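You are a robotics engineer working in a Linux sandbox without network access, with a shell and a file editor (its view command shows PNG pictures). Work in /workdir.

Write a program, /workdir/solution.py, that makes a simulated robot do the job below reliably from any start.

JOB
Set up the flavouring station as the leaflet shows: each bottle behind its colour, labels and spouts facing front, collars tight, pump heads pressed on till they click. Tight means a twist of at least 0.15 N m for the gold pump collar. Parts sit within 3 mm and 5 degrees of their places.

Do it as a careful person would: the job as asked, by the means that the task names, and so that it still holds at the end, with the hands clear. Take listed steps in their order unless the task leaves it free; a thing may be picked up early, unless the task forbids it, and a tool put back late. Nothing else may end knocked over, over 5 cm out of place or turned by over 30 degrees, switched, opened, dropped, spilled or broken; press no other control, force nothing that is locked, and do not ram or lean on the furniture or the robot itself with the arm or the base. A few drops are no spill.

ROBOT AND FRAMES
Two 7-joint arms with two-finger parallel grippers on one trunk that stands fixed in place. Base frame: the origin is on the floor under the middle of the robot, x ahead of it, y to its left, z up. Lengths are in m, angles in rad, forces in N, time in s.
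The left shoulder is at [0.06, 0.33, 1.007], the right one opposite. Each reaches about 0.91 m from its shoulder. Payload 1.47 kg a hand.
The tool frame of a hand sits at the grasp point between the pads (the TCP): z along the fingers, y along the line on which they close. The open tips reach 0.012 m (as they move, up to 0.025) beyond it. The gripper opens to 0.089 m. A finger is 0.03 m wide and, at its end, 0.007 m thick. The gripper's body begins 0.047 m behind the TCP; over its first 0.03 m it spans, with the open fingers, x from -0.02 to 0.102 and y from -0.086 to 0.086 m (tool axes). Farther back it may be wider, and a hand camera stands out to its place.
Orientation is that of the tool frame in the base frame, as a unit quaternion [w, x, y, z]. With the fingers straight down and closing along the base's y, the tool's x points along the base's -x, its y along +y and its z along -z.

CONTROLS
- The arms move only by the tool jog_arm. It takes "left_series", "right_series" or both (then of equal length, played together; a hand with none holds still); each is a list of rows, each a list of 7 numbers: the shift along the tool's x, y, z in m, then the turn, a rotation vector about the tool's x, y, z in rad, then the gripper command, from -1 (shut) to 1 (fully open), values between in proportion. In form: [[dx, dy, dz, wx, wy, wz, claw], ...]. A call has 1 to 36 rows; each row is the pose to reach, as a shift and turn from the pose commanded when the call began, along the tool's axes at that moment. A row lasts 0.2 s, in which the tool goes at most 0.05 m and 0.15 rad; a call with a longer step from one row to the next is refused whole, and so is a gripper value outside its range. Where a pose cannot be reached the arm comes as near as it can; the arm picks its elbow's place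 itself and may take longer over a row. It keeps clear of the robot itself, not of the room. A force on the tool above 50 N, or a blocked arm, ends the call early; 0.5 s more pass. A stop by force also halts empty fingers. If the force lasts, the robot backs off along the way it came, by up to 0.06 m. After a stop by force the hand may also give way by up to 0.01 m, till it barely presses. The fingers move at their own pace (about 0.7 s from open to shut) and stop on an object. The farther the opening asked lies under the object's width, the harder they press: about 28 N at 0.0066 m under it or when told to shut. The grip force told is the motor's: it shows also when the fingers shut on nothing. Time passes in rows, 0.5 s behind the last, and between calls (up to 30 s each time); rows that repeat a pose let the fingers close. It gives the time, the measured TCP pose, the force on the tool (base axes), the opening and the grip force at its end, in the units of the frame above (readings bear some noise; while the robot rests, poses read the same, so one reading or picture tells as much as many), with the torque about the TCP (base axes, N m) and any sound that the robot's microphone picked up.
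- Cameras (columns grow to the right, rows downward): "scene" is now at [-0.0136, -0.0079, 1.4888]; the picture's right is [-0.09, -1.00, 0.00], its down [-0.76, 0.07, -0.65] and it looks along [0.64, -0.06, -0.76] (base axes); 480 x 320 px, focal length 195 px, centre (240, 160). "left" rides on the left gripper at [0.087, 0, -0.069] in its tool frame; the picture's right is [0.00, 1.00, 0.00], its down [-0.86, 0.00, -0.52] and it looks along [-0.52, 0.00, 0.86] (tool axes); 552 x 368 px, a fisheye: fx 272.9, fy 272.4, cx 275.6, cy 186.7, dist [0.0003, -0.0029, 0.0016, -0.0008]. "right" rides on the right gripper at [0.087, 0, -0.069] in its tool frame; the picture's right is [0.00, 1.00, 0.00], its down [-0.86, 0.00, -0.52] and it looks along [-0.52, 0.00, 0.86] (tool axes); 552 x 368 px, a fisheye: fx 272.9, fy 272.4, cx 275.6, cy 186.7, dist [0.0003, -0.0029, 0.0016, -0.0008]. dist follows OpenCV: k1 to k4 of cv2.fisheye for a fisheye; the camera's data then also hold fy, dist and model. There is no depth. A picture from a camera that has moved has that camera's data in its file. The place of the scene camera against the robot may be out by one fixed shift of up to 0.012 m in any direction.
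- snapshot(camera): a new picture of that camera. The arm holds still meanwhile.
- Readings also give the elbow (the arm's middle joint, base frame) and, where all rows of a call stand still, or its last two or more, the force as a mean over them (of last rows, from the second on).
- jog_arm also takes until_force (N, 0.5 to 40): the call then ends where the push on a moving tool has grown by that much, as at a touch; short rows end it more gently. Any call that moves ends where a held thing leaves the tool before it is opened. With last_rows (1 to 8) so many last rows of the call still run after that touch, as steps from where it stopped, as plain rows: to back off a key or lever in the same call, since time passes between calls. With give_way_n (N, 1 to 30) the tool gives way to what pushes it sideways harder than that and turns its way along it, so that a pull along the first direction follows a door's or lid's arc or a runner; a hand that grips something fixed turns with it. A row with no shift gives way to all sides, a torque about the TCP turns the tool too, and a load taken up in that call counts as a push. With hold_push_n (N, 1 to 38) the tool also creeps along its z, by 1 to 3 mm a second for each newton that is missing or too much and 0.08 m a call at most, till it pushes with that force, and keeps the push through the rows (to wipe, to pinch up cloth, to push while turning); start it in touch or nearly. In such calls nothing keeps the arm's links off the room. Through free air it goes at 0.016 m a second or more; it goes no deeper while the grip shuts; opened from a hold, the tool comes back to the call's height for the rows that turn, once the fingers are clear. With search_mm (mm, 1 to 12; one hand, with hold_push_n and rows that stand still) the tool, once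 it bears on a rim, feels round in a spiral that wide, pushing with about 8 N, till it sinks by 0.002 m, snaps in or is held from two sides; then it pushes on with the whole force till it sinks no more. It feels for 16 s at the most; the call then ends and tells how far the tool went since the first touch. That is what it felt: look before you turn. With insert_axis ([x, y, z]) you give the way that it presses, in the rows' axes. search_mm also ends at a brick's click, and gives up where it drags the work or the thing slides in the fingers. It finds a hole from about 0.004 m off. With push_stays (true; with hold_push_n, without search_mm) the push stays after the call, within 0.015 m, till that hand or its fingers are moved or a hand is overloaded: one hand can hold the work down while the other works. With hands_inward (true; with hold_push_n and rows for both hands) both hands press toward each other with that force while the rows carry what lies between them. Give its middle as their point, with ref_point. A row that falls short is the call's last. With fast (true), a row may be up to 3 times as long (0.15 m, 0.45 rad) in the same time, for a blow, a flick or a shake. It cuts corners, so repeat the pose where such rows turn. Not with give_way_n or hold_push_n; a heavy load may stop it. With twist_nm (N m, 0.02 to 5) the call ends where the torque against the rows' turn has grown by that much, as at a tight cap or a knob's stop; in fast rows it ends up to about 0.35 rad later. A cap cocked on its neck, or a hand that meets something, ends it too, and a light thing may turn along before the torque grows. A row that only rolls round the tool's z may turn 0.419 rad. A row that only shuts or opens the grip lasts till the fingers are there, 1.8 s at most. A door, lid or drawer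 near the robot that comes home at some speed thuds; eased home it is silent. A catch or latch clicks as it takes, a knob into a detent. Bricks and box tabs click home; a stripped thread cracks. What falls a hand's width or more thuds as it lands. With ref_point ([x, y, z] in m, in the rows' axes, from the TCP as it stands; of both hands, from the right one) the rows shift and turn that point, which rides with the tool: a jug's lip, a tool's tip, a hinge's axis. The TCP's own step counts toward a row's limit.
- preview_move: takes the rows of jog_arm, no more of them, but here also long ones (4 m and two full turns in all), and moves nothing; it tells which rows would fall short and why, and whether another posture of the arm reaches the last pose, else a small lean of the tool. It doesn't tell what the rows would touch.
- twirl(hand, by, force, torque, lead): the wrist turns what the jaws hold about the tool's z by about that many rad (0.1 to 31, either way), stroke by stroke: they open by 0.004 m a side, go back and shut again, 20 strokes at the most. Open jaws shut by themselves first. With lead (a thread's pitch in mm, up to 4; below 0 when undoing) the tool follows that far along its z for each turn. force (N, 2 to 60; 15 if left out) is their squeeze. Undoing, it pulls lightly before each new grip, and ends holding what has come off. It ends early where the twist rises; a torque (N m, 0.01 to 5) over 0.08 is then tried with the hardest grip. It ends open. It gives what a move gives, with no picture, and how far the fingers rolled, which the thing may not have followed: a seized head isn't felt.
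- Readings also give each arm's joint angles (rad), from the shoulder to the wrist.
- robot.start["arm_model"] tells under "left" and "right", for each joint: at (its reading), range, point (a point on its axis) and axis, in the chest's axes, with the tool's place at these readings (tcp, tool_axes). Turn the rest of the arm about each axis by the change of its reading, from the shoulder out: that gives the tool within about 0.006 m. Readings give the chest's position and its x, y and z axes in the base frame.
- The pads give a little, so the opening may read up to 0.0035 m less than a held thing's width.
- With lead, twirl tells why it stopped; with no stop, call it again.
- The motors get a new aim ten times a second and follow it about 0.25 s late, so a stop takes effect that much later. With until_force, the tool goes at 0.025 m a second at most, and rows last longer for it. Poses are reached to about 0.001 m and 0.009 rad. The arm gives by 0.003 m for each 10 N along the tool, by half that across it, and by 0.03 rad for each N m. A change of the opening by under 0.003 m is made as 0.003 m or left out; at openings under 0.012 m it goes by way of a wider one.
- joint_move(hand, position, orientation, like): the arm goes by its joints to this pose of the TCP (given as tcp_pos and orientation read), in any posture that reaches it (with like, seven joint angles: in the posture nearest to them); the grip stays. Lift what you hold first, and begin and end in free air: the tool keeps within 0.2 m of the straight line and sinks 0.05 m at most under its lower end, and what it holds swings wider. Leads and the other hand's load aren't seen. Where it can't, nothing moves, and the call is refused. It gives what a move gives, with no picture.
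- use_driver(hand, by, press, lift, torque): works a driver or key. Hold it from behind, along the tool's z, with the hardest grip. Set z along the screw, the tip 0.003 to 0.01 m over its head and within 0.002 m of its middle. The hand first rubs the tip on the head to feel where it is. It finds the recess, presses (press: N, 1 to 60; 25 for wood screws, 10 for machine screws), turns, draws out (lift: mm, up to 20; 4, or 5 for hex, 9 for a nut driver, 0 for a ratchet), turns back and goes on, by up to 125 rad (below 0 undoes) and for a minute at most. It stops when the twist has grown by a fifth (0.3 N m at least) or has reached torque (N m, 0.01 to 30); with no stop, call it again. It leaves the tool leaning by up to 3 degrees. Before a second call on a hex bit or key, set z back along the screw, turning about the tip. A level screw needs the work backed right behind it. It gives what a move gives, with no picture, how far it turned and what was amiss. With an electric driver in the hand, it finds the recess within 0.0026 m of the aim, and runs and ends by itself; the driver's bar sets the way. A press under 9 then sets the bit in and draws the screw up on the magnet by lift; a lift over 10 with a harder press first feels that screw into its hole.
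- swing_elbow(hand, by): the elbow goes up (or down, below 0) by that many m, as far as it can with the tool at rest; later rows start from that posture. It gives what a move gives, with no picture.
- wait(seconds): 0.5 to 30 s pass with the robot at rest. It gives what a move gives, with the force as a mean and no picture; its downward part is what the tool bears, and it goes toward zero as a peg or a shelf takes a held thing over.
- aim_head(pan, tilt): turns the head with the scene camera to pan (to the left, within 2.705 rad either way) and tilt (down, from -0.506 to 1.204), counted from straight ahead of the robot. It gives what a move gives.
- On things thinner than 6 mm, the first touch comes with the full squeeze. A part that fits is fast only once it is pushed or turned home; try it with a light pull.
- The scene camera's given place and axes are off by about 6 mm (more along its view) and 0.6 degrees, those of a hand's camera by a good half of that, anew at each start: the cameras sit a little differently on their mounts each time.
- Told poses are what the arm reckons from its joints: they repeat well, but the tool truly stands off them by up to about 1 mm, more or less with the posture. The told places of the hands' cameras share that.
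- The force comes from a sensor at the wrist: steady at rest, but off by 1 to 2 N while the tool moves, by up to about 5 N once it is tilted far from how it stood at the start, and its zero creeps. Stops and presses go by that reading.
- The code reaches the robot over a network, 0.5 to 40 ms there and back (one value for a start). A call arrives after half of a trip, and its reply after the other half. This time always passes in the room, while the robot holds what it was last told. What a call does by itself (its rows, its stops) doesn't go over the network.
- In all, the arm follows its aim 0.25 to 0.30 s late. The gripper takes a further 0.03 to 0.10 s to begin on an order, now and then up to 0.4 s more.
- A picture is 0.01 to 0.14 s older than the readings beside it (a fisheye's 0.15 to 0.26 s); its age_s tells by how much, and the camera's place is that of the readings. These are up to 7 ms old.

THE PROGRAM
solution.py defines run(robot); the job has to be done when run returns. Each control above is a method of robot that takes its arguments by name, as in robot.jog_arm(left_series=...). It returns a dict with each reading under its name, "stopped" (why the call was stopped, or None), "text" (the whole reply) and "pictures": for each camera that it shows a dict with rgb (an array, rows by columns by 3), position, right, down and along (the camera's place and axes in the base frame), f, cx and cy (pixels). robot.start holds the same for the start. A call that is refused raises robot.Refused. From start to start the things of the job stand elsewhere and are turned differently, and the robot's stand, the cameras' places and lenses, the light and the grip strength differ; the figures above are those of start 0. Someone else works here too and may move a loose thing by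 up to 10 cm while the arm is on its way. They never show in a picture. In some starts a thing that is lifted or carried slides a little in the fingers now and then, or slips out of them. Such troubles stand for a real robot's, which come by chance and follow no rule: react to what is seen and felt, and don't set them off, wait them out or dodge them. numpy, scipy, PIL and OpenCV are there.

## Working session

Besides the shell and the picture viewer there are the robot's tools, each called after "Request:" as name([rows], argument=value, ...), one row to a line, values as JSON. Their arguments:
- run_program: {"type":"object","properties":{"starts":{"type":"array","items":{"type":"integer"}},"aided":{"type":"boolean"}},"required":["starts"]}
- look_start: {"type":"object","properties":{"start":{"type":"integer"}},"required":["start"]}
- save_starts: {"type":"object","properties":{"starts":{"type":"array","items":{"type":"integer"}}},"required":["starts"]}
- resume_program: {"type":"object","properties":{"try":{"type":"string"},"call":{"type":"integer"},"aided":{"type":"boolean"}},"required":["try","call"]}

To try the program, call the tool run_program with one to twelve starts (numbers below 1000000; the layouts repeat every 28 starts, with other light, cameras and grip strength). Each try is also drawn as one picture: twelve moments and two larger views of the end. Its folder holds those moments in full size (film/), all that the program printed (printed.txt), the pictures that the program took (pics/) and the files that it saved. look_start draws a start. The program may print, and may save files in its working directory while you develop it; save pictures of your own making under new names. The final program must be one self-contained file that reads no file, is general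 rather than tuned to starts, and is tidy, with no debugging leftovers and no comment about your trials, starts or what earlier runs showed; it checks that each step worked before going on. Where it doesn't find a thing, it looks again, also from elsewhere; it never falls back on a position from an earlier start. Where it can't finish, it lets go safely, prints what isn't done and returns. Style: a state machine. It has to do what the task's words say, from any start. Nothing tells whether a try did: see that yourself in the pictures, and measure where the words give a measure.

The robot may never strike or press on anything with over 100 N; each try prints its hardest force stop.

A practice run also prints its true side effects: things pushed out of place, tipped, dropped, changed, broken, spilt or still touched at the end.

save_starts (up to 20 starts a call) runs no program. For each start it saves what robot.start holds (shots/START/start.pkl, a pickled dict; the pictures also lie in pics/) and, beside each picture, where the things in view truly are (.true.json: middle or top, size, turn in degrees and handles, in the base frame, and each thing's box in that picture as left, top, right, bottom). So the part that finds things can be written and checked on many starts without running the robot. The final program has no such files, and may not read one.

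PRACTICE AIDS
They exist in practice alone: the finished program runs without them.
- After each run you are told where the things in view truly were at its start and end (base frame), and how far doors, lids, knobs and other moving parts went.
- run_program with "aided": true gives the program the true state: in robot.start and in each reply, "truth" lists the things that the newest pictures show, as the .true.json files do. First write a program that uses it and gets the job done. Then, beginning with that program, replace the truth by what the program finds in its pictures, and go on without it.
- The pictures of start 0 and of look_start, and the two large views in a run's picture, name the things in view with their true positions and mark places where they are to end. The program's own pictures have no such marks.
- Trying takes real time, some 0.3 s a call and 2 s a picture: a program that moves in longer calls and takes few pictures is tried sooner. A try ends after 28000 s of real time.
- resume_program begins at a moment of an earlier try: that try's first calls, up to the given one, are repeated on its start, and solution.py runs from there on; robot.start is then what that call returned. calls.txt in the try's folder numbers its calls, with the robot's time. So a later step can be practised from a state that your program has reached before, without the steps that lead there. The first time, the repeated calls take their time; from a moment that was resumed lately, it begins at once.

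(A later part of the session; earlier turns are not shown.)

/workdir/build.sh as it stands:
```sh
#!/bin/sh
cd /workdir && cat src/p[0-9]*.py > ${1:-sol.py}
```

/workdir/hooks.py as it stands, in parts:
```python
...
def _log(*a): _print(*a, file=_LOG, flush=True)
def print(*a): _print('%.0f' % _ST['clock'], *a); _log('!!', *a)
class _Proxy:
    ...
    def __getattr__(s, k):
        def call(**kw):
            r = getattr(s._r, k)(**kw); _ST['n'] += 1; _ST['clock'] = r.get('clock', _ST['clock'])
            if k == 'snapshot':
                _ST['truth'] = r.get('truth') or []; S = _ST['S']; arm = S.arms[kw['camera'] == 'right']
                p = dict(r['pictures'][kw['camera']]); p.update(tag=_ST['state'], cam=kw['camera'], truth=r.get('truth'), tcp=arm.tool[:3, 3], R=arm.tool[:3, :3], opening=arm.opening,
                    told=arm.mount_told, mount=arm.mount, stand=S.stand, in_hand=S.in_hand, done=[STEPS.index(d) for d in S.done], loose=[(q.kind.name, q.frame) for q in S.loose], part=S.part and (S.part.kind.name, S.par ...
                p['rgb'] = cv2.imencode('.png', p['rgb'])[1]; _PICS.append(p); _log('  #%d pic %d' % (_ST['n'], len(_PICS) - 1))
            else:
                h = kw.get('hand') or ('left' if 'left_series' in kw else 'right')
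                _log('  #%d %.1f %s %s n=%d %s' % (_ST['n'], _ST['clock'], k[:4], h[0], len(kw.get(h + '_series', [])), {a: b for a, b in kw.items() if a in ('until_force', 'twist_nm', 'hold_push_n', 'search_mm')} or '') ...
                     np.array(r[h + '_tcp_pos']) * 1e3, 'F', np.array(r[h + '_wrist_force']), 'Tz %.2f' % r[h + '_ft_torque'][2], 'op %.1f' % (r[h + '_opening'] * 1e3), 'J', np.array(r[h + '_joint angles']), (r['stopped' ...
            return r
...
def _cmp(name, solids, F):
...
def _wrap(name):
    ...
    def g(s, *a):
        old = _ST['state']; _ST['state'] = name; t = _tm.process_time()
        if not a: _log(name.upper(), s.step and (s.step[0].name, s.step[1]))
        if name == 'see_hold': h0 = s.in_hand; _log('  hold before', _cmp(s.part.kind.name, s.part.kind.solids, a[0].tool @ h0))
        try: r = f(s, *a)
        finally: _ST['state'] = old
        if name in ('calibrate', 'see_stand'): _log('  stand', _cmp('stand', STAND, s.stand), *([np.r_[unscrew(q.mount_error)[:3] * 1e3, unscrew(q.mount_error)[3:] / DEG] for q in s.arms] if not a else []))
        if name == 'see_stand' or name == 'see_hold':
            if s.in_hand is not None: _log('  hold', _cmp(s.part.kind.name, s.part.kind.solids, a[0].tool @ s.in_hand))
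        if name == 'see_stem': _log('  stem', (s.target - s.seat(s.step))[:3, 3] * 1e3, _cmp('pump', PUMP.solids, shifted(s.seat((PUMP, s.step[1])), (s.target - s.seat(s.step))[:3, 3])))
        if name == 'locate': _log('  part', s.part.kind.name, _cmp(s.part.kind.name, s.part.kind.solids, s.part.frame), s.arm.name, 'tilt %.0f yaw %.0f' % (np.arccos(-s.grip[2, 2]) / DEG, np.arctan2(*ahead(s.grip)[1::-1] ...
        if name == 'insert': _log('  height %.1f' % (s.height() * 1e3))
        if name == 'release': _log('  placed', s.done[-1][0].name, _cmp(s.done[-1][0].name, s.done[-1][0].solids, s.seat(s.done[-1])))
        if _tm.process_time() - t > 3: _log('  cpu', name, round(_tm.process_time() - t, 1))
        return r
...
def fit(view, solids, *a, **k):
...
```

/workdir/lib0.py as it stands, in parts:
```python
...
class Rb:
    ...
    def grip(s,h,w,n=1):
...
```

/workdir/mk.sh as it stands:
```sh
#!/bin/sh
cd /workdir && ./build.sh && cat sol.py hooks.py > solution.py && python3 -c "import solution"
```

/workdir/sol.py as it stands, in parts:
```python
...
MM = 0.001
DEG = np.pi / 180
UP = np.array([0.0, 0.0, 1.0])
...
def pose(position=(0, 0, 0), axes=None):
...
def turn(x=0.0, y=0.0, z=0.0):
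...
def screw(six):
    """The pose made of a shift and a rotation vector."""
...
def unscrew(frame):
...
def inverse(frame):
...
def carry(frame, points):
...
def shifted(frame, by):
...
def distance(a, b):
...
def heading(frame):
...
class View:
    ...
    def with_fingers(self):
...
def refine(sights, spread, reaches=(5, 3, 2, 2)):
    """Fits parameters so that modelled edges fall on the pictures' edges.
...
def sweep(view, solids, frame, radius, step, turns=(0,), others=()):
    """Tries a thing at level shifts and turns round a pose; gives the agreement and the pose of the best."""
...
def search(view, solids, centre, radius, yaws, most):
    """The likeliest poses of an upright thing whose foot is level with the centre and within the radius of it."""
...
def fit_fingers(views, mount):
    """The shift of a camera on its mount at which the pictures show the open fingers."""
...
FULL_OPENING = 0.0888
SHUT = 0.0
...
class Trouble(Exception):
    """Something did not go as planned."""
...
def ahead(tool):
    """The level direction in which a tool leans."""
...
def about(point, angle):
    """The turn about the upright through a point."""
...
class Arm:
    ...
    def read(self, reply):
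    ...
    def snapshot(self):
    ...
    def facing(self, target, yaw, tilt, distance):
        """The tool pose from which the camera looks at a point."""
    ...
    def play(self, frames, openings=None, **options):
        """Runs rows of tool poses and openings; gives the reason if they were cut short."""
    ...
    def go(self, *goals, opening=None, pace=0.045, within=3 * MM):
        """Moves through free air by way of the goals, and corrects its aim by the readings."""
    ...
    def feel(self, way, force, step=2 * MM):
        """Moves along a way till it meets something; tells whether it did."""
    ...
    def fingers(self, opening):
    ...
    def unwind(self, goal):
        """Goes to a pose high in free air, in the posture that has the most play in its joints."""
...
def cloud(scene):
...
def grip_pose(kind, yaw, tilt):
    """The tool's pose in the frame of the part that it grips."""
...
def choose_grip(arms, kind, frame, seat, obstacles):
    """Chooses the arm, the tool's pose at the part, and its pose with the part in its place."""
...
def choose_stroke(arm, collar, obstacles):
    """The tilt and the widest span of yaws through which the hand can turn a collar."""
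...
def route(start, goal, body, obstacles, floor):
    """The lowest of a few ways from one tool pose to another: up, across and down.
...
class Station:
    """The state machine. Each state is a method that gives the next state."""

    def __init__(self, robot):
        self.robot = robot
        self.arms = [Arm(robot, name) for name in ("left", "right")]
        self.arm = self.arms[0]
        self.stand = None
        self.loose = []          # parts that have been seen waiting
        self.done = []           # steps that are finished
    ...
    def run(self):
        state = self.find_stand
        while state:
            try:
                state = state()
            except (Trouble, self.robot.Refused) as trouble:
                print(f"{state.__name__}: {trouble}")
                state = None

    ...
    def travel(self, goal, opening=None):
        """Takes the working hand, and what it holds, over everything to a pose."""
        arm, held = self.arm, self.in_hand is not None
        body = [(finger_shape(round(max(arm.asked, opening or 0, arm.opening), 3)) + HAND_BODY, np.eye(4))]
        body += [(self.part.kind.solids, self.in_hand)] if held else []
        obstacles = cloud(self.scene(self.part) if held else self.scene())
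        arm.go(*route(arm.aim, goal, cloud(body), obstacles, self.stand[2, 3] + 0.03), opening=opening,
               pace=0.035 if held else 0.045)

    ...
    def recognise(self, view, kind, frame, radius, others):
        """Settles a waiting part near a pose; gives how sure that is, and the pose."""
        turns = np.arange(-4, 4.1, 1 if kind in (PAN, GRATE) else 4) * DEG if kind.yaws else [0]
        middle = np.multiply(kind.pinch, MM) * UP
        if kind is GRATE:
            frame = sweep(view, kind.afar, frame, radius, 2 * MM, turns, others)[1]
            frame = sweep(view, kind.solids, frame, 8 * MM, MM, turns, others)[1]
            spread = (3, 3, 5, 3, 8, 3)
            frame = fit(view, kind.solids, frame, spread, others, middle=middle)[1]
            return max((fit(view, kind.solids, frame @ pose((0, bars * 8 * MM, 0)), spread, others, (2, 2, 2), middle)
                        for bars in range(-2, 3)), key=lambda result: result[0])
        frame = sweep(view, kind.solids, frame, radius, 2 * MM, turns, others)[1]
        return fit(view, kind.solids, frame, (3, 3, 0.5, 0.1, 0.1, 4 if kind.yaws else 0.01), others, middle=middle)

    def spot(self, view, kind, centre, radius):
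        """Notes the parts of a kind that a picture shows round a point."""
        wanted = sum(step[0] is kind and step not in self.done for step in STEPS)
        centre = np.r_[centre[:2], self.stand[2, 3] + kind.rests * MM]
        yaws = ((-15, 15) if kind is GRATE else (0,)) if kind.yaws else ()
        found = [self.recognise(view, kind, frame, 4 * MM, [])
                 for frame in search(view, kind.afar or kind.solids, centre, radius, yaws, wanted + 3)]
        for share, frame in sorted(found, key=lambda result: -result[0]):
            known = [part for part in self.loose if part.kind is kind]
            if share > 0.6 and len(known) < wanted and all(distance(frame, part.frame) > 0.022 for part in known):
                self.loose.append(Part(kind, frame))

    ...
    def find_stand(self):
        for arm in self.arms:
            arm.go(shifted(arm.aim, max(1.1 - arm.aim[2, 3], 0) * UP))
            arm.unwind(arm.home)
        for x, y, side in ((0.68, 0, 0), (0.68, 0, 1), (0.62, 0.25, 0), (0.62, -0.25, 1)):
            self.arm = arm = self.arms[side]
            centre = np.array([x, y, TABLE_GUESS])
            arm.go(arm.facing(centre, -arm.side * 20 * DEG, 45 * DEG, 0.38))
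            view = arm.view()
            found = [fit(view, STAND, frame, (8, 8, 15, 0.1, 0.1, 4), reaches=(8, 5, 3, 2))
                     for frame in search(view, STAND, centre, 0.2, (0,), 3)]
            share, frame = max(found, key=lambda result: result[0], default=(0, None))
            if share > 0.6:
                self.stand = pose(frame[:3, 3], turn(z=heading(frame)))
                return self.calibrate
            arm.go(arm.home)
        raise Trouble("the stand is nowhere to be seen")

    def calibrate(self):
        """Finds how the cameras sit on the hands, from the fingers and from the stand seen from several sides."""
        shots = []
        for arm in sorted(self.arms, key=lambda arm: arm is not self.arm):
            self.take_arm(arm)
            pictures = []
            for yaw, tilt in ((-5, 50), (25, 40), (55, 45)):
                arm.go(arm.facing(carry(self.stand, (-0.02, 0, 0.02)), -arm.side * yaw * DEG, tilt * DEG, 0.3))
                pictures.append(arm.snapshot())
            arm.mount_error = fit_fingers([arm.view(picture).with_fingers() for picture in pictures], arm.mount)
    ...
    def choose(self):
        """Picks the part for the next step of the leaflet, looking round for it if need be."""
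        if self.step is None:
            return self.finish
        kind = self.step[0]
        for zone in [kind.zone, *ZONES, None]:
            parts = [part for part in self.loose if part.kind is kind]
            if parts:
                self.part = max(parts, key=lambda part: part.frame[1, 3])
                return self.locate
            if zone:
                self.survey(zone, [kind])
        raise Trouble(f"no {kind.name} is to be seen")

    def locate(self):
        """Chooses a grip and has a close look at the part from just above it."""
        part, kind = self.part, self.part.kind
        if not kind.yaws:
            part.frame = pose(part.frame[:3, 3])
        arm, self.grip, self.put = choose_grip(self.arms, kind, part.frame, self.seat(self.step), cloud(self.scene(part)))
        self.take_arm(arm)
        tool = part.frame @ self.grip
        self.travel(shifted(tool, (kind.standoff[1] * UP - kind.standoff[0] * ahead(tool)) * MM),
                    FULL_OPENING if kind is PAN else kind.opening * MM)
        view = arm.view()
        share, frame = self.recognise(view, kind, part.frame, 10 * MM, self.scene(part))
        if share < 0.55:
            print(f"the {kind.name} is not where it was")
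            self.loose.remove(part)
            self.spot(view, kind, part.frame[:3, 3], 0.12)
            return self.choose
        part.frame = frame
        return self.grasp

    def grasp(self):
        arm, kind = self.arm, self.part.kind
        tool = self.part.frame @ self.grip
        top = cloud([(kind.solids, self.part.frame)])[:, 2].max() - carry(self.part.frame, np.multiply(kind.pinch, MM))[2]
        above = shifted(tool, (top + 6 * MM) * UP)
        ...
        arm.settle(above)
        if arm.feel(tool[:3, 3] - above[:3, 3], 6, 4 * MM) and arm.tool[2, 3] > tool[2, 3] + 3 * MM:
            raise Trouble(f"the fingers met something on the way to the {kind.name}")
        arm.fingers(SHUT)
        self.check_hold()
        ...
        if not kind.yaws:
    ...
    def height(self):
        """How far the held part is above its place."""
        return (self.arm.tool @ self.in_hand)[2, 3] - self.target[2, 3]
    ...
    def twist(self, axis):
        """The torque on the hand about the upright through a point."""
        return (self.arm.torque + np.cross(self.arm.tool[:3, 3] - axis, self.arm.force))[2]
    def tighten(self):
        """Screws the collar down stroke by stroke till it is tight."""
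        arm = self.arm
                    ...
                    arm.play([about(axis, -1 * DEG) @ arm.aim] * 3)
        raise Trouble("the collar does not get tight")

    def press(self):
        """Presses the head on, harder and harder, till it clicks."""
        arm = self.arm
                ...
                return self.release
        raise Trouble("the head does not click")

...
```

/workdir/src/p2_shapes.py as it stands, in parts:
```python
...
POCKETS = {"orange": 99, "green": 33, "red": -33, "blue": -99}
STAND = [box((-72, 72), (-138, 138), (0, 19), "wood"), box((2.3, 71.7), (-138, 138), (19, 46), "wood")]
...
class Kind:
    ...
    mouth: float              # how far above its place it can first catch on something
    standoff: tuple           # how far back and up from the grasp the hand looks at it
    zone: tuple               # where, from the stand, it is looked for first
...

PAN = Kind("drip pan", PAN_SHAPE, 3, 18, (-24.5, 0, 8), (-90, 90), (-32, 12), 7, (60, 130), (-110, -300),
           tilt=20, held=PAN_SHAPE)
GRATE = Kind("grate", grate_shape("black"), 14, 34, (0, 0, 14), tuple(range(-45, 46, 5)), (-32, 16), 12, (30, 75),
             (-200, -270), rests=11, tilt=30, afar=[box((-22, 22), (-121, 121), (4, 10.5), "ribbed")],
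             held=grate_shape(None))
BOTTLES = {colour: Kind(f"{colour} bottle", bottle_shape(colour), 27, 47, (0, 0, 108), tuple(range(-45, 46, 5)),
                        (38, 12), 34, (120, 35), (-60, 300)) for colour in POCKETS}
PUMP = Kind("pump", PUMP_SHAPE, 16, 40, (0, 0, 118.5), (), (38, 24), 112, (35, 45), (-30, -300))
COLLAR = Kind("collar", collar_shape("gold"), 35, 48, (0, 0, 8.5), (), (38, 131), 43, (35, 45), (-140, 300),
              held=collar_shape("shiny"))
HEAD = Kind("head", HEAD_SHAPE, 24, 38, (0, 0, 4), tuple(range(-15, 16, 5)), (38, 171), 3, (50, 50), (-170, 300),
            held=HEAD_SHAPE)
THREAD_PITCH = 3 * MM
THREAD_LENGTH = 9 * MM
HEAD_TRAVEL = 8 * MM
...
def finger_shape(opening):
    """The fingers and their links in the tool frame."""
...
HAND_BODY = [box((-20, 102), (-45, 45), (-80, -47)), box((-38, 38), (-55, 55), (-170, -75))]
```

```bash
cd /workdir; cat > src/p6_job.py <<'E'


# ---------------------------------------------------------------- the job

TABLE_GUESS = 0.75
STEPS = [(PAN, None), (GRATE, None), *((BOTTLES[colour], colour) for colour in POCKETS),
         *((kind, colour) for kind in (PUMP, COLLAR, HEAD) for colour in POCKETS)]
ZONES = [(-60, 300), (-60, -300), (-190, 0), (-190, 300), (-190, -300)]
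PROBES = [(0, 0)] + [(radius * np.cos(angle), radius * np.sin(angle))
                     for radius, angles in ((1.3, (90, 270, 0, 180, 45, 225, 135, 315)), (2.6, range(0, 360, 45)))
                     for angle in np.multiply(angles, DEG)]
MOST_SETBACKS = 6
TIGHT = 0.22


@dataclass(eq=False)
class Part:
    kind: Kind
    frame: np.ndarray


def title(step):
    kind, colour = step
    return f"{kind.name} on the {colour} bottle" if kind in (PUMP, COLLAR, HEAD) else kind.name


class Station:
    """The state machine. Each state is a method that gives the next state."""

    def __init__(self, robot):
        self.robot = robot
        self.arms = [Arm(robot, name) for name in ("left", "right")]
        self.arm = self.arms[0]
        self.stand = None        # the stand's pose, as last seen
        self.layout = None       # and as first seen
        self.loose = []          # parts that have been seen waiting
        self.done = []           # steps that are finished
        self.part = None         # the part being worked on
        self.in_hand = None      # its pose in the tool frame while it is held
        self.grip = None         # the tool's pose at the part as it takes it
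        self.put = None          # and as it puts it in its place
        self.target = None       # the pose in which the part is to be let go
        self.setbacks = 0

    def run(self):
        state = self.find_stand
        while state:
            try:
                state = state()
            except (Trouble, self.robot.Refused) as trouble:
                print(f"{state.__name__}: {trouble}")
                self.setbacks += 1
                state = self.recover if self.setbacks <= MOST_SETBACKS else self.give_up

    # -- what is where

    @property
    def step(self):
        return next((step for step in STEPS if step not in self.done), None)

    def seat(self, step):
        kind, colour = step
        sunk = {COLLAR: THREAD_LENGTH, HEAD: HEAD_TRAVEL}.get(kind, 0) * (step in self.done)
        return self.stand @ pose((kind.seat[0] * MM, POCKETS.get(colour, 0) * MM, kind.seat[1] * MM - sunk))

    def scene(self, *but):
        """The solids that are known, with their poses, but for the parts, steps and shapes given."""
        things = [(STAND, STAND, self.stand)] + [(step, step[0].solids, self.seat(step)) for step in self.done]
        things += [(part, part.kind.solids, self.arm.tool @ self.in_hand if part is self.part and self.holding else part.frame)
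                   for part in self.loose]
        return [(solids, frame) for thing, solids, frame in things if thing not in but]

    @property
    def holding(self):
        return self.in_hand is not None

    def height(self):
        """How far the held part is above its place."""
        return (self.arm.tool @ self.in_hand)[2, 3] - self.target[2, 3]

    # -- getting about

    def travel(self, goal, opening=None):
        """Takes the working hand, and what it holds, over everything to a pose."""
        arm = self.arm
        body = [(finger_shape(round(max(arm.asked, opening or 0, arm.opening), 3)) + HAND_BODY, np.eye(4))]
        if self.holding:
            body.append((self.part.kind.solids, self.in_hand))
            obstacles, floor = cloud(self.scene(self.part)), 0.02
        else:
            obstacles, floor = cloud(self.scene()), 0.16 if (PUMP, "blue") not in self.done else 0.05
        stops = route(arm.aim, goal, cloud(body), obstacles, self.stand[2, 3] + floor)
        pace = 0.035 if self.holding else 0.045
        if len(stops) > 1 and stops[-2][2, 3] > goal[2, 3] + 15 * MM:
            arm.go(*stops[:-1], opening=opening, pace=pace)
            if arm.feel(goal[:3, 3] - arm.aim[:3, 3], 8, 5 * MM):
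                raise Trouble("the hand met something on its way down")
            stops = [goal]
        arm.go(*stops, opening=opening, pace=pace)

    def take_arm(self, arm):
        if arm is not self.arm or np.abs(arm.joints[::2]).max() > 2:
            self.park()
        self.arm = arm

    def park(self):
        if distance(self.arm.aim, self.arm.home) > 0.01:
            self.travel(self.arm.home, FULL_OPENING)
        if np.abs(self.arm.joints[::2]).max() > 1.3:
            self.arm.unwind(self.arm.home)

    # -- looking

    def recognise(self, view, kind, frame, radius, others):
        """Settles a waiting part near a pose; gives how sure that is, and the pose."""
        turns = np.arange(-4, 4.1, 1 if kind in (PAN, GRATE) else 4) * DEG if kind.yaws else [0]
        middle = np.multiply(kind.pinch, MM) * UP
        if kind is GRATE:
            frame = sweep(view, kind.afar, frame, radius, 2 * MM, turns, others)[1]
            frame = sweep(view, kind.solids, frame, 8 * MM, MM, turns, others)[1]
            spread = (3, 3, 5, 3, 8, 3)
            frame = fit(view, kind.solids, frame, spread, others, middle=middle)[1]
            return max((fit(view, kind.solids, frame @ pose((0, bars * 8 * MM, 0)), spread, others, (2, 2, 2), middle)
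                        for bars in range(-2, 3)), key=lambda result: result[0])
        frame = sweep(view, kind.solids, frame, radius, 2 * MM, turns, others)[1]
        return fit(view, kind.solids, frame, (3, 3, 0.5, 0.1, 0.1, 4 if kind.yaws else 0.01), others, middle=middle)

    def spot(self, view, kind, centre, radius):
        """Notes the parts of a kind that a picture shows round a point."""
        wanted = sum(step[0] is kind and step not in self.done for step in STEPS)
        centre = np.r_[centre[:2], self.stand[2, 3] + kind.rests * MM]
        yaws = ((-15, 15) if kind is GRATE else (0,)) if kind.yaws else ()
        found = [self.recognise(view, kind, frame, 4 * MM, [])
                 for frame in search(view, kind.afar or kind.solids, centre, radius, yaws, wanted + 3)]
        for share, frame in sorted(found, key=lambda result: -result[0]):
            known = [part for part in self.loose if part.kind is kind]
            if share > 0.6 and len(known) < wanted and all(distance(frame, part.frame) > 0.022 for part in known):
                self.loose.append(Part(kind, frame))

    def look_at(self, centre):
        self.take_arm(self.arms[0 if centre[1] > 0 else 1])
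        yaw = np.arctan2(*(centre - self.arm.shoulder)[1::-1]) / 2
        self.travel(self.arm.facing(centre, yaw, (45 if centre[0] > 0.58 else 35) * DEG, 0.34), FULL_OPENING)
        return self.arm.view()

    def survey(self, zone, kinds):
        centre = carry(self.layout, np.r_[zone, 0] * MM)
        view = self.look_at(centre)
        for kind in kinds:
            self.spot(view, kind, centre, 0.21)

    def search_stand(self, view, centre):
        found = [fit(view, STAND, frame, (8, 8, 0.5 if self.layout is not None else 15, 0.1, 0.1, 4), reaches=(8, 5, 3, 2))
                 for frame in search(view, STAND, centre, 0.2, (0,), 3)]
        return max(found, key=lambda result: result[0], default=(0, None))

    def see_stand(self, view):
        """Brings the stand's pose up to date; tells whether it was still about where it had been."""
        share, frame = fit(view, STAND, self.stand, (2, 2, 0.5, 0.02, 0.02, 1), self.scene(STAND))
        if share < 0.6:
            share, frame = self.search_stand(view, self.stand[:3, 3])
        if share < 0.55:
            raise Trouble("the stand is not to be made out")
        stayed = distance(frame, self.stand) < 5 * MM
        self.stand = pose(np.r_[frame[:2, 3], self.stand[2, 3]], turn(z=heading(frame)))
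        return stayed

    def see_hold(self, view):
        """Finds how the part sits in the fingers."""
        kind, middle = self.part.kind, np.multiply(self.part.kind.pinch, MM)
        held = view.tool @ self.in_hand
        guess = held if kind.yaws else pose(held[:3, 3], turn(z=np.arctan2(*ahead(view.tool)[1::-1])))
        spread = {PAN: (0.3, 2, 0.5, 2, 0.2, 0.3), GRATE: (1, 1, 1, 1, 3, 2), HEAD: (1, 0.3, 1, 0.3, 2, 2),
                  COLLAR: (1, 0.3, 1, 0.3, 2, 0.01)}[kind]
        share, frame = fit(view, kind.held, guess, spread, reaches=(6, 4, 3, 2), middle=middle)
        if share > 0.5:
            self.in_hand = inverse(view.tool) @ frame @ pose(axes=guess[:3, :3].T @ held[:3, :3])

    def see_target(self, view):
        """Finds the part's place on the thing that takes it, which has some play of its own."""
        kind, colour = self.step
        self.target = self.seat(self.step)
        if kind in (GRATE, COLLAR, HEAD):
            host = (PAN, None) if kind is GRATE else (PUMP, colour)
            spread, middle = ((1, 1, 0.3, 0.1, 0.1, 0.4), (0, 0, 0)) if kind is GRATE else ((1, 1, 0.3, 0.1, 0.1, 0.01), (0, 0, 0.13))
            share, frame = fit(view, host[0].solids, self.seat(host), spread, self.scene(host), middle=middle)
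            if share > 0.5:
                self.target = pose(np.r_[frame[:2, 3], self.target[2, 3]], turn(z=heading(frame)))

    # -- states

    def find_stand(self):
        for arm in self.arms:
            arm.go(shifted(arm.aim, max(1.1 - arm.aim[2, 3], 0) * UP))
            arm.unwind(arm.home)
        for x, y, side in ((0.68, 0, 0), (0.68, 0, 1), (0.62, 0.25, 0), (0.62, -0.25, 1)):
            self.arm = arm = self.arms[side]
            centre = np.array([x, y, TABLE_GUESS])
            arm.go(arm.facing(centre, -arm.side * 20 * DEG, 45 * DEG, 0.38))
            share, frame = self.search_stand(arm.view(), centre)
            if share > 0.6:
                self.stand = pose(frame[:3, 3], turn(z=heading(frame)))
                return self.calibrate
            arm.go(arm.home)
        raise Trouble("the stand is nowhere to be seen")

    def calibrate(self):
        """Finds how the cameras sit on the hands, from the fingers and from the stand seen from several sides."""
        shots, errors = [], {}
        for arm in sorted(self.arms, key=lambda arm: arm is not self.arm):
            self.take_arm(arm)
            pictures = []
            for yaw, tilt in ((-5, 50), (25, 40), (55, 45)):
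                arm.go(arm.facing(carry(self.stand, (-0.02, 0, 0.02)), -arm.side * yaw * DEG, tilt * DEG, 0.3))
                pictures.append(arm.snapshot())
            arm.mount_error = np.eye(4)
            arm.mount_error = fit_fingers([arm.view(picture).with_fingers() for picture in pictures], arm.mount)
            shots += [(self.arms.index(arm), arm.view(picture)) for picture in pictures]
        sights = []
        for number, (side, view) in enumerate(shots):
            def seen(x, side=side, view=view):
                return inverse(view.camera @ screw(x[6 * side:6 * side + 6]))

            def stand(x, seen=seen, first=16 + 3 * number):
                return seen(x) @ shifted(self.stand @ screw([*x[12:15], 0, 0, x[15]]), x[first:first + 3])
            sights += [(view, STAND, stand, []),
                       (view.with_fingers(), finger_shape(view.opening), lambda x, seen=seen, view=view: seen(x) @ view.tool, [])]
        spread = ([3 * MM] * 3 + [0.35 * DEG] * 3) * 2 + [10 * MM] * 3 + [2 * DEG] + [0.5 * MM] * 3 * len(shots)
        x, shares = refine(sights, spread, (10, 7, 5, 3, 2, 2))
        if min(shares[::2]) < 0.55:
            raise Trouble("the pictures of the stand do not agree")
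        for side, arm in enumerate(self.arms):
            arm.mount_error = arm.mount_error @ screw(x[6 * side:6 * side + 6])
        self.layout = self.stand = self.stand @ screw([*x[12:15], 0, 0, x[15]])
        for kinds in sorted((list(BOTTLES.values()), [PUMP]), key=lambda kinds: -kinds[0].zone[1] * self.arm.side):
            self.survey(kinds[0].zone, kinds)
        return self.choose

    def choose(self):
        """Picks the part for the next step of the leaflet, looking round for it if need be."""
        if self.step is None:
            return self.finish
        kind = self.step[0]
        for zone in [kind.zone, *ZONES, None]:
            parts = [part for part in self.loose if part.kind is kind]
            if parts:
                self.part = max(parts, key=lambda part: part.frame[1, 3])
                return self.locate
            if zone:
                self.survey(zone, [kind])
        raise Trouble(f"no {kind.name} is to be seen")

    def locate(self):
        """Chooses a grip and has a close look at the part from just above it."""
        part, kind = self.part, self.part.kind
        if not kind.yaws:
            part.frame = pose(part.frame[:3, 3])
        arm, self.grip, self.put = choose_grip(self.arms, kind, part.frame, self.seat(self.step), cloud(self.scene(part)))
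        self.take_arm(arm)
        tool = part.frame @ self.grip
        self.travel(shifted(tool, (kind.standoff[1] * UP - kind.standoff[0] * ahead(tool)) * MM),
                    FULL_OPENING if kind is PAN else kind.opening * MM)
        view = arm.view()
        share, frame = self.recognise(view, kind, part.frame, 10 * MM, self.scene(part))
        if share < 0.55:
            self.loose.remove(part)
            self.spot(view, kind, part.frame[:3, 3], 0.12)
            raise Trouble(f"the {kind.name} is not where it was")
        part.frame = frame
        return self.grasp

    def grasp(self):
        arm, kind = self.arm, self.part.kind
        tool = self.part.frame @ self.grip
        top = cloud([(kind.solids, self.part.frame)])[:, 2].max() - carry(self.part.frame, np.multiply(kind.pinch, MM))[2]
        above = shifted(tool, (top + 6 * MM) * UP)
        arm.go(shifted(above, max(arm.aim[2, 3] - above[2, 3], 0) / 2 * UP), above, opening=kind.opening * MM, within=MM)
        if arm.feel(tool[:3, 3] - above[:3, 3], 6, 4 * MM) and arm.tool[2, 3] > tool[2, 3] + 3 * MM:
            raise Trouble(f"the fingers met something on the way to the {kind.name}")
        arm.fingers(SHUT)
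        self.check_hold()
        self.in_hand = inverse(arm.tool) @ self.part.frame
        centred = self.in_hand[:3, 3] - carry(self.in_hand, np.multiply(kind.pinch, MM))[1] * np.array([0, 1, 0])
        self.in_hand = pose(centred, self.grip[:3, :3].T)
        if not kind.yaws:
            self.in_hand = self.in_hand @ pose(axes=self.grip[:3, :3] @ self.put[:3, :3].T)
        arm.go(shifted(arm.aim, (55 if kind is PUMP else 20) * MM * UP), pace=0.015)
        self.check_hold()
        return self.bring

    def has_hold(self):
        width = self.part.kind.width
        return max(width - 3.5, 1) < self.arm.opening / MM < width + 3

    def check_hold(self):
        if not self.has_hold():
            raise Trouble(f"the fingers do not hold the {self.part.kind.name}")

    def over_seat(self, back, up):
        return shifted(self.seat(self.step), self.stand[:3, :3] @ (-back * MM, 0, up * MM)) @ inverse(self.in_hand)

    def bring(self):
        """Carries the part to the stand and looks at both, first from a way off and then from close by."""
        arm, kind = self.arm, self.part.kind
        up = kind.mouth + (25 if kind in (PAN, GRATE) else 14)
        self.travel(self.over_seat(kind.approach[0], up))
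        self.check_hold()
        view = arm.view()
        if not self.see_stand(view):
            return self.bring
        if kind.held:
            self.see_hold(view)
            arm.go(self.over_seat(kind.approach[1], up), self.over_seat(kind.approach[1], kind.mouth + 8), pace=0.025)
            view = arm.view()
            if kind in (PAN, GRATE):
                self.see_stand(view)
            self.see_hold(view)
        self.see_target(view)
        return self.insert

    def insert(self):
        """Lowers the part into its place; where it catches, lifts it a little and tries round about."""
        arm, kind = self.arm, self.part.kind
        clear = (kind.mouth + 4) * MM
        for x, y in PROBES:
            above = shifted(self.target, (x * MM, y * MM, clear)) @ inverse(self.in_hand)
            arm.go(shifted(arm.aim, max(above[2, 3] - arm.aim[2, 3], 0) * UP),
                   shifted(above, max(arm.aim[2, 3] - above[2, 3], 0) * UP), above, pace=0.025, within=0.8 * MM)
            self.check_hold()
            if self.height() < 20 * MM or not arm.feel(-(self.height() - 8 * MM) * UP, 3.5, 3 * MM):
                arm.feel(-(self.height() + 4 * MM) * UP, 3.5, 1.5 * MM)
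            if self.height() < kind.home * MM:
                return {COLLAR: self.tighten, HEAD: self.press}.get(kind, self.release)
            clear = self.height() + 3 * MM
        raise Trouble(f"the {kind.name} catches {self.height() / MM:.0f} mm above its place")

    def twist(self, axis):
        """The torque on the hand about the upright through a point."""
        return (self.arm.torque + np.cross(self.arm.tool[:3, 3] - axis, self.arm.force))[2]

    def tighten(self):
        """Screws the collar down stroke by stroke till it is tight."""
        arm = self.arm
        self.part.frame = rest = pose((arm.tool @ self.in_hand)[:3, 3])
        self.in_hand = None
        axis = rest[:3, 3]
        own = [step for step in self.done if step[1] == self.step[1]]
        tilt, low, high = choose_stroke(arm, shifted(rest, -THREAD_LENGTH * UP), cloud(self.scene(self.part, *own)))
        opening, turned = COLLAR.opening * MM, 0
        while turned < 5 * 2 * np.pi:
            sunk = min(THREAD_PITCH * turned / (2 * np.pi), THREAD_LENGTH)
            start = shifted(rest, -sunk * UP) @ grip_pose(COLLAR, high, tilt)
            yaw = np.arctan2(*ahead(arm.aim)[1::-1])
            back = [about(axis, angle) @ arm.aim for angle in np.linspace(0, high - yaw, int(abs(high - yaw) / 0.14) + 2)]
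            arm.play(back, [opening] * len(back))
            arm.go(start, within=MM)
            arm.fingers(SHUT)
            self.check_hold()
            idle = self.twist(axis)
            angles = np.linspace(0, high - low, int((high - low) / (6 * DEG)) + 2)[1:]
            stop = arm.play([shifted(about(axis, -angle) @ start, -(0.8 * MM + THREAD_PITCH * angle / (2 * np.pi)) * UP)
                             for angle in angles], twist_nm=0.2)
            turned += high - np.arctan2(*ahead(arm.tool)[1::-1])
            for _ in range(8 if stop else 0):
                if self.twist(axis) - idle > TIGHT:
                    return self.release
                arm.play([about(axis, -1 * DEG) @ arm.aim] * 3)
        raise Trouble("the collar does not get tight")

    def press(self):
        """Presses the head on, harder and harder, till it clicks."""
        arm = self.arm
        for force in (12, 18, 24, 30, 36):
            arm.play([arm.aim] * 6, hold_push_n=force, insert_axis=(-arm.aim[2, :3]).tolist())
            if arm.heard:
                arm.play([shifted(arm.aim, 2 * MM * UP)] * 2)
                return self.release
        raise Trouble("the head does not click")

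    def let_go(self):
        arm, kind = self.arm, self.part.kind
        arm.fingers(kind.opening * MM)
        self.in_hand = None
        tool = shifted(arm.aim, max(kind.standoff[1], 50) * MM * UP)
        arm.go(tool, shifted(tool, -kind.standoff[0] * MM * ahead(tool)), pace=0.03)

    def release(self):
        self.part.frame = self.target
        self.let_go()
        return self.verify

    def verify(self):
        """Looks whether the part is in its place."""
        step, kind = self.step, self.part.kind
        self.loose.remove(self.part)
        self.done.append(step)
        view = self.arm.view()
        self.see_stand(view)
        seat = self.seat(step)
        share, frame = fit(view, kind.solids, seat, (2, 2, 2, 1, 1, 2 if kind.yaws else 0.01), self.scene(step),
                           middle=np.multiply(kind.pinch, MM) * UP)
        self.seen = frame
        self.setbacks = 0
        for arm in self.arms:
            arm.handicap = 0
        return self.choose

    def recover(self):
        """Puts down what is held, gets the hand clear, and takes up the step afresh."""
        arm = self.arm
        if self.layout is None:
            return self.find_stand
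        arm.handicap += 10
        if self.holding and self.has_hold():
            tool = self.part.frame @ self.grip
            self.travel(shifted(tool, (55 if self.part.kind is PUMP else 20) * MM * UP))
            arm.feel(tool[:3, 3] - arm.aim[:3, 3] - 2 * MM * UP, 3.5)
            self.let_go()
        elif arm.opening < FULL_OPENING - 3 * MM and self.part:
            self.in_hand = None
            arm.fingers(self.part.kind.opening * MM)
            arm.go(shifted(arm.aim, 30 * MM * UP), pace=0.02)
        self.park()
        return self.choose

    def give_up(self):
        for step in STEPS:
            if step not in self.done:
                print(f"not done: {title(step)}")
        return None

    def finish(self):
        self.park()
        return None


def run(robot):
    Station(robot).run()
E
python3 - <<'E'
s=open('src/p2_shapes.py').read()
s=s.replace('''    standoff: tuple ''','''    home: float               # and how far above it, it is past all that
    approach: tuple           # how far before its place the hand stops for a first and a second look
    standoff: tuple ''')
s=s.replace("(-32, 12), 7, (60, 130)","(-32, 12), 7, 3.5, (75, 0), (60, 130)")
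s=s.replace("(-32, 16), 12, (30, 75)","(-32, 16), 12, 4, (75, 0), (30, 75)")
s=s.replace("(38, 12), 34, (120, 35)","(38, 12), 34, 15, (60,), (120, 35)")
s=s.replace("(38, 24), 112, (35, 45)","(38, 24), 112, 10, (60,), (35, 45)")
s=s.replace("(38, 131), 43, (35, 45)","(38, 131), 43, 2.5, (100, 36), (35, 45)")
s=s.replace("(38, 171), 3, (50, 50)","(38, 171), 3, 1.8, (100, 36), (50, 50)")
open('src/p2_shapes.py','w').write(s)
s=open('hooks.py').read()
s=s.replace("'Tz %.2f' % r[h + '_ft_torque'][2]","'T %.2f %.2f %.2f' % tuple(r[h + '_ft_torque'])").replace("(r['stopped'] or '')[:110]","(r['stopped'] or '')[:14] if 'changed by as much' in (r['stopped'] or '') else (r['stopped'] or '')[:250]")
s=s.replace("r.get('heard') or '')","r.get('heard') or '', *['%s=%s' % (a, str(b)[:200]) for a, b in r.items() if not a.startswith(('left_', 'right_', 'chest', 'head pan')) and a not in ('clock', 'stopped', 'text', 'pictures', 'truth', 'heard')])")
s=s.replace("if name == 'see_stem': _log('  stem', (s.target - s.seat(s.step))[:3, 3] * 1e3, _cmp('pump', PUMP.solids, shifted(s.seat((PUMP, s.step[1])), (s.target - s.seat(s.step))[:3, 3])))",
"if name == 'see_target': _log('  target', (s.target - s.seat(s.step))[:3, 3] * 1e3, _cmp('pump', PUMP.solids, shifted(s.seat((PUMP, s.step[1])), (s.target - s.seat(s.step))[:3, 3])) if s.step[0] in (COLLAR, HEAD) else '')")
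s=s.replace("if name == 'release': _log('  placed', s.done[-1][0].name, _cmp(s.done[-1][0].name, s.done[-1][0].solids, s.seat(s.done[-1])))",
"if name == 'verify' and s.done: _u = unscrew(inverse(s.seat(s.done[-1])) @ s.seen); _log('  placed', s.done[-1][0].name, _cmp(s.done[-1][0].name, s.done[-1][0].solids, s.seat(s.done[-1])), 'seen', _u[:3] * 1e3, _u[3:] / DEG)")
s=s.replace("see_stem","see_target")
s=s.replace("if name == 'see_stand' or name == 'see_hold':","if name == 'see_hold' or name == 'see_stand' and not s.part.kind.held:")
s=s.replace("; _log('  hold before', _cmp(s.part.kind.name, s.part.kind.solids, a[0].tool @ h0))","; _log('  hold0', _cmp(s.part.kind.name, s.part.kind.solids, a[0].tool @ h0))")
open('hooks.py','w').write(s)
E
./mk.sh; python3 -c "import solution"
```

```text
(no output)
```

Request:
run_program(starts=[0,7,12,3], aided=true)

```text
start 0: the program ran to its end; ended at 1769 s after 861 calls; force stops 0; side effects: ss head is still touched; picture: runs/013_start0/film.png
truly, at the start (base frame, m): oak syrup stand middle [0.64, -0.095, 0.773], turned -90.0 degrees; square caramel bottle middle [0.617, 0.324, 0.816], turned -90.0 degrees; square mint bottle middle [0.617, 0.248, 0.816], turned -90.0 degrees; square cherry bottle middle [0.617, 0.172, 0.816], turned -90.0 degrees; square blueberry bottle middle [0.617, 0.096, 0.816], turned -90.0 degrees; dip tube pump middle [0.625, -0.295, 0.829], turned -90.0 degrees; dip tube pump middle [0.625, -0.365, 0.829], turned -90.0 degrees; dip tube pump middle [0.625, -0.435, 0.829], turned -90.0 degrees; dip tube pump middle [0.625, -0.505, 0.829], turned -90.0 degrees; black drip pan middle [0.555, -0.4, 0.762], turned -90.0 degrees; steel drip grate middle [0.477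, -0.4, 0.773], turned -90.0 degrees; gold pump collar middle [0.545, 0.324, 0.764], turned -90.0 degrees; gold pump collar middle [0.545, 0.248, 0.764], turned -90.0 degrees; gold pump collar middle [0.545, 0.172, 0.764], turned -90.0 degrees; gold pump collar middle [0.545, 0.096, 0.764], turned -90.0 degrees; black pump head middle [0.478, 0.324, 0.765], turned -90.0 degrees
truly, at the end (base frame, m): oak syrup stand middle [0.644, -0.095, 0.78], turned -90.0 degrees; square caramel bottle middle [0.69, 0.003, 0.827], turned -90.0 degrees; square mint bottle middle [0.688, -0.063, 0.827], turned -90.0 degrees; square cherry bottle middle [0.688, -0.128, 0.827], turned -90.0 degrees; square blueberry bottle middle [0.687, -0.195, 0.827], turned -90.0 degrees; dip tube pump middle [0.695, 0.004, 0.852], turned -67.0 degrees; dip tube pump middle [0.691, -0.063, 0.851], turned -63.0 degrees; dip tube pump middle [0.691, -0.129, 0.851], turned -61.0 degrees; dip tube pump middle [0.69, -0.195, 0.852], turned -65.0 degrees; black drip pan middle [0.613, -0.094, 0.781], turned -90.0 degrees; steel drip grate middle [0.614, -0.094, 0.789], turned -90.0 degrees; gold pump collar middle [0.699, 0.003, 0.885], turned -127.0 degrees; gold pump collar middle [0.695, -0.063, 0.884], turned -130.0 degrees; gold pump collar middle [0.694, -0.128, 0.884], turned -125.0 degrees; gold pump collar middle [0.694, -0.195, 0.885], turned -108.0 degrees; black pump head middle [0.685, 0.001, 0.928], turned -85.0 degrees
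1042 grasp: the fingers do not hold the collar
1073 locate: the collar is not where it was
1484 release: the left hand does not reach its goal
1524 insert: the left hand does not reach its goal
1588 insert: the left hand does not reach its goal
1649 insert: the right hand does not reach its goal
1655 recover: the right hand does not reach its goal
1705 insert: the left hand does not reach its goal
1769 insert: the left hand does not reach its goal
1769 not done: head on the orange bottle
1769 not done: head on the green bottle
1769 not done: head on the red bottle
1769 not done: head on the blue bottle
done 14 of 18 clock 1768.9

start 7: the program ran to its end; ended at 2292 s after 1235 calls; force stops 0; side effects: none; picture: runs/013_start7/film.png
truly, at the start (base frame, m): oak syrup stand middle [0.74, 0.005, 0.773], turned -90.0 degrees; square caramel bottle middle [0.714, 0.423, 0.816], turned -92.0 degrees; square mint bottle middle [0.712, 0.347, 0.816], turned -92.0 degrees; square cherry bottle middle [0.709, 0.272, 0.816], turned -92.0 degrees; square blueberry bottle middle [0.706, 0.196, 0.816], turned -92.0 degrees; dip tube pump middle [0.725, -0.195, 0.829], turned -90.0 degrees; dip tube pump middle [0.725, -0.265, 0.829], turned -90.0 degrees; dip tube pump middle [0.725, -0.335, 0.829], turned -90.0 degrees; dip tube pump middle [0.725, -0.405, 0.829], turned -90.0 degrees; black drip pan middle [0.655, -0.3, 0.762], turned -90.0 degrees; steel drip grate middle [0.538, -0.224, 0.768], turned 85.0 degrees; gold pump collar middle [0.642, 0.426, 0.764], turned -92.0 degrees; gold pump collar middle [0.64, 0.35, 0.764], turned -92.0 degrees; gold pump collar middle [0.637, 0.274, 0.764], turned -92.0 degrees; gold pump collar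 middle [0.634, 0.198, 0.764], turned -92.0 degrees; black pump head middle [0.575, 0.428, 0.765], turned -92.0 degrees
truly, at the end (base frame, m): oak syrup stand middle [0.74, 0.005, 0.773], turned -90.0 degrees; square caramel bottle middle [0.778, 0.103, 0.824], turned -90.0 degrees; square mint bottle middle [0.778, 0.037, 0.824], turned -90.0 degrees; square cherry bottle middle [0.778, -0.029, 0.824], turned -90.0 degrees; square blueberry bottle middle [0.778, -0.095, 0.824], turned -90.0 degrees; dip tube pump middle [0.778, 0.104, 0.849], turned -63.0 degrees; dip tube pump middle [0.778, 0.038, 0.849], turned -68.0 degrees; dip tube pump middle [0.778, -0.029, 0.849], turned -69.0 degrees; dip tube pump middle [0.778, -0.094, 0.849], turned -70.0 degrees; black drip pan middle [0.708, 0.005, 0.77], turned -90.0 degrees; steel drip grate middle [0.707, 0.006, 0.778], turned 90.0 degrees; gold pump collar middle [0.778, 0.103, 0.882], turned -123.0 degrees; gold pump collar middle [0.778, 0.037, 0.882], turned -120.0 degrees; gold pump collar middle [0.778, -0.029, 0.882], turned -118.0 degrees; gold pump collar middle [0.778, -0.095, 0.882], turned -109.0 degrees; black pump head middle [0.757, 0.103, 0.925], turned -89.0 degrees
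409 insert: the right hand does not reach its goal
458 insert: the right hand does not reach its goal
1636 insert: the collar catches 8 mm above its place
2051 insert: the head catches 4 mm above its place
2088 locate: the head is not where it was
done 18 of 18 clock 2291.9

start 12: the program ran to its end; ended at 200 s after 94 calls; force stops 0; side effects: none; picture: runs/013_start12/film.png
truly, at the start (base frame, m): oak syrup stand middle [0.74, 0.105, 0.773], turned -90.0 degrees; square caramel bottle middle [0.711, 0.528, 0.816], turned -89.0 degrees; square mint bottle middle [0.712, 0.452, 0.816], turned -89.0 degrees; square cherry bottle middle [0.713, 0.376, 0.816], turned -89.0 degrees; square blueberry bottle middle [0.714, 0.3, 0.816], turned -89.0 degrees; dip tube pump middle [0.718, -0.144, 0.829], turned -90.0 degrees; dip tube pump middle [0.718, -0.214, 0.829], turned -90.0 degrees; dip tube pump middle [0.718, -0.284, 0.829], turned -90.0 degrees; dip tube pump middle [0.718, -0.354, 0.829], turned -90.0 degrees; black drip pan middle [0.648, -0.249, 0.762], turned -90.0 degrees; steel drip grate middle [0.537, -0.221, 0.774], turned 80.0 degrees; gold pump collar middle [0.639, 0.527, 0.764], turned -89.0 degrees; gold pump collar middle [0.64, 0.451, 0.764], turned -89.0 degrees; gold pump collar middle [0.641, 0.375, 0.764], turned -89.0 degrees; gold pump collar middle [0.642, 0.299, 0.764], turned -89.0 degrees; black pump head middle [0.571, 0.526, 0.765], turned -89.0 degrees
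truly, at the end (base frame, m): oak syrup stand middle [0.74, 0.105, 0.773], turned -90.0 degrees; square caramel bottle middle [0.711, 0.528, 0.816], turned -89.0 degrees; square mint bottle middle [0.712, 0.452, 0.816], turned -89.0 degrees; square cherry bottle middle [0.713, 0.376, 0.816], turned -89.0 degrees; square blueberry bottle middle [0.714, 0.3, 0.816], turned -89.0 degrees; dip tube pump middle [0.718, -0.144, 0.829], turned -90.0 degrees; dip tube pump middle [0.718, -0.214, 0.829], turned -90.0 degrees; dip tube pump middle [0.718, -0.284, 0.829], turned -90.0 degrees; dip tube pump middle [0.718, -0.354, 0.829], turned -90.0 degrees; black drip pan middle [0.709, 0.103, 0.773], turned -90.0 degrees; steel drip grate middle [0.537, -0.221, 0.774], turned 80.0 degrees; gold pump collar middle [0.639, 0.527, 0.764], turned -89.0 degrees; gold pump collar middle [0.64, 0.451, 0.764], turned -89.0 degrees; gold pump collar middle [0.641, 0.375, 0.764], turned -89.0 degrees; gold pump collar middle [0.642, 0.299, 0.764], turned -89.0 degrees; black pump head middle [0.571, 0.526, 0.765], turned -89.0 degrees
190 choose: the right hand was stopped: stopped in row 18 (right hand): the arm was blocked; the commanded pose is now the measured one
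192 recover: the right hand was stopped: stopped in row 3 (right hand): the arm was blocked; the commanded pose is now the measured one
193 recover: the right hand was stopped: stopped in row 2 (right hand): the arm was blocked (forearm on something outside); the commanded pose is now the measured one
195 recover: the right hand was stopped: stopped in row 2 (right hand): the arm was blocked (forearm on something outside); the commanded pose is now the measured one
196 recover: the right hand was stopped: stopped in row 2 (right hand): the arm was blocked (forearm on something outside); the commanded pose is now the measured one
198 recover: the right hand was stopped: stopped in row 2 (right hand): the arm was blocked (forearm on something outside); the commanded pose is now the measured one
200 recover: the right hand was stopped: stopped in row 2 (right hand): the arm was blocked (forearm on something outside); the commanded pose is now the measured one
200 not done: grate
200 not done: orange bottle
200 not done: green bottle
200 not done: red bottle
200 not done: blue bottle
200 not done: pump on the orange bottle
200 not done: pump on the green bottle
200 not done: pump on the red bottle
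200 not done: pump on the blue bottle
200 not done: collar on the orange bottle
200 not done: collar on the green bottle
200 not done: collar on the red bottle
200 not done: collar on the blue bottle
200 not done: head on the orange bottle
200 not done: head on the green bottle
200 not done: head on the red bottle
200 not done: head on the blue bottle
done 1 of 18 clock 199.6

start 3: the program ran to its end; ended at 1026 s after 446 calls; force stops 0; side effects: ss pump is still touched; picture: runs/013_start3/film.png
truly, at the start (base frame, m): oak syrup stand middle [0.74, 0.055, 0.773], turned -90.0 degrees; square caramel bottle middle [0.717, 0.474, 0.816], turned -90.0 degrees; square mint bottle middle [0.717, 0.398, 0.816], turned -90.0 degrees; square cherry bottle middle [0.717, 0.322, 0.816], turned -90.0 degrees; square blueberry bottle middle [0.717, 0.246, 0.816], turned -90.0 degrees; dip tube pump middle [0.723, -0.191, 0.829], turned -91.0 degrees; dip tube pump middle [0.721, -0.261, 0.829], turned -91.0 degrees; dip tube pump middle [0.719, -0.331, 0.829], turned -91.0 degrees; dip tube pump middle [0.718, -0.401, 0.829], turned -91.0 degrees; black drip pan middle [0.65, -0.295, 0.762], turned -91.0 degrees; steel drip grate middle [0.572, -0.293, 0.773], turned -91.0 degrees; gold pump collar middle [0.645, 0.474, 0.764], turned -90.0 degrees; gold pump collar middle [0.645, 0.398, 0.764], turned -90.0 degrees; gold pump collar middle [0.645, 0.322, 0.764], turned -90.0 degrees; gold pump collar middle [0.645, 0.246, 0.764], turned -90.0 degrees; black pump head middle [0.578, 0.474, 0.765], turned -90.0 degrees
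truly, at the end (base frame, m): oak syrup stand middle [0.74, 0.055, 0.773], turned -90.0 degrees; square caramel bottle middle [0.778, 0.154, 0.824], turned -90.0 degrees; square mint bottle middle [0.778, 0.088, 0.824], turned -90.0 degrees; square cherry bottle middle [0.778, 0.022, 0.824], turned -89.0 degrees; square blueberry bottle middle [0.778, -0.044, 0.824], turned -89.0 degrees; dip tube pump middle [0.778, 0.154, 0.849], turned -66.0 degrees; dip tube pump middle [0.779, 0.088, 0.849], turned -70.0 degrees; dip tube pump middle [0.776, 0.022, 0.967], turned -65.0 degrees; dip tube pump middle [0.718, -0.4, 0.829], turned -91.0 degrees; black drip pan middle [0.711, 0.055, 0.773], turned -89.0 degrees; steel drip grate middle [0.709, 0.055, 0.782], turned -89.0 degrees; gold pump collar middle [0.645, 0.474, 0.764], turned -90.0 degrees; gold pump collar middle [0.645, 0.398, 0.764], turned -90.0 degrees; gold pump collar middle [0.645, 0.322, 0.764], turned -90.0 degrees; gold pump collar middle [0.645, 0.246, 0.764], turned -90.0 degrees; black pump head middle [0.578, 0.474, 0.765], turned -90.0 degrees
382 insert: the right hand does not reach its goal
480 insert: the right hand does not reach its goal
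531 insert: the right hand does not reach its goal
580 insert: the right hand does not reach its goal
629 insert: the right hand does not reach its goal
730 insert: the right hand does not reach its goal
780 insert: the right hand does not reach its goal
830 insert: the right hand does not reach its goal
879 insert: the right hand does not reach its goal
926 insert: the right hand does not reach its goal
976 insert: the right hand does not reach its goal
1026 insert: the right hand does not reach its goal
1026 not done: pump on the red bottle
1026 not done: pump on the blue bottle
1026 not done: collar on the orange bottle
1026 not done: collar on the green bottle
1026 not done: collar on the red bottle
1026 not done: collar on the blue bottle
1026 not done: head on the orange bottle
1026 not done: head on the green bottle
1026 not done: head on the red bottle
1026 not done: head on the blue bottle
done 8 of 18 clock 1025.6
```

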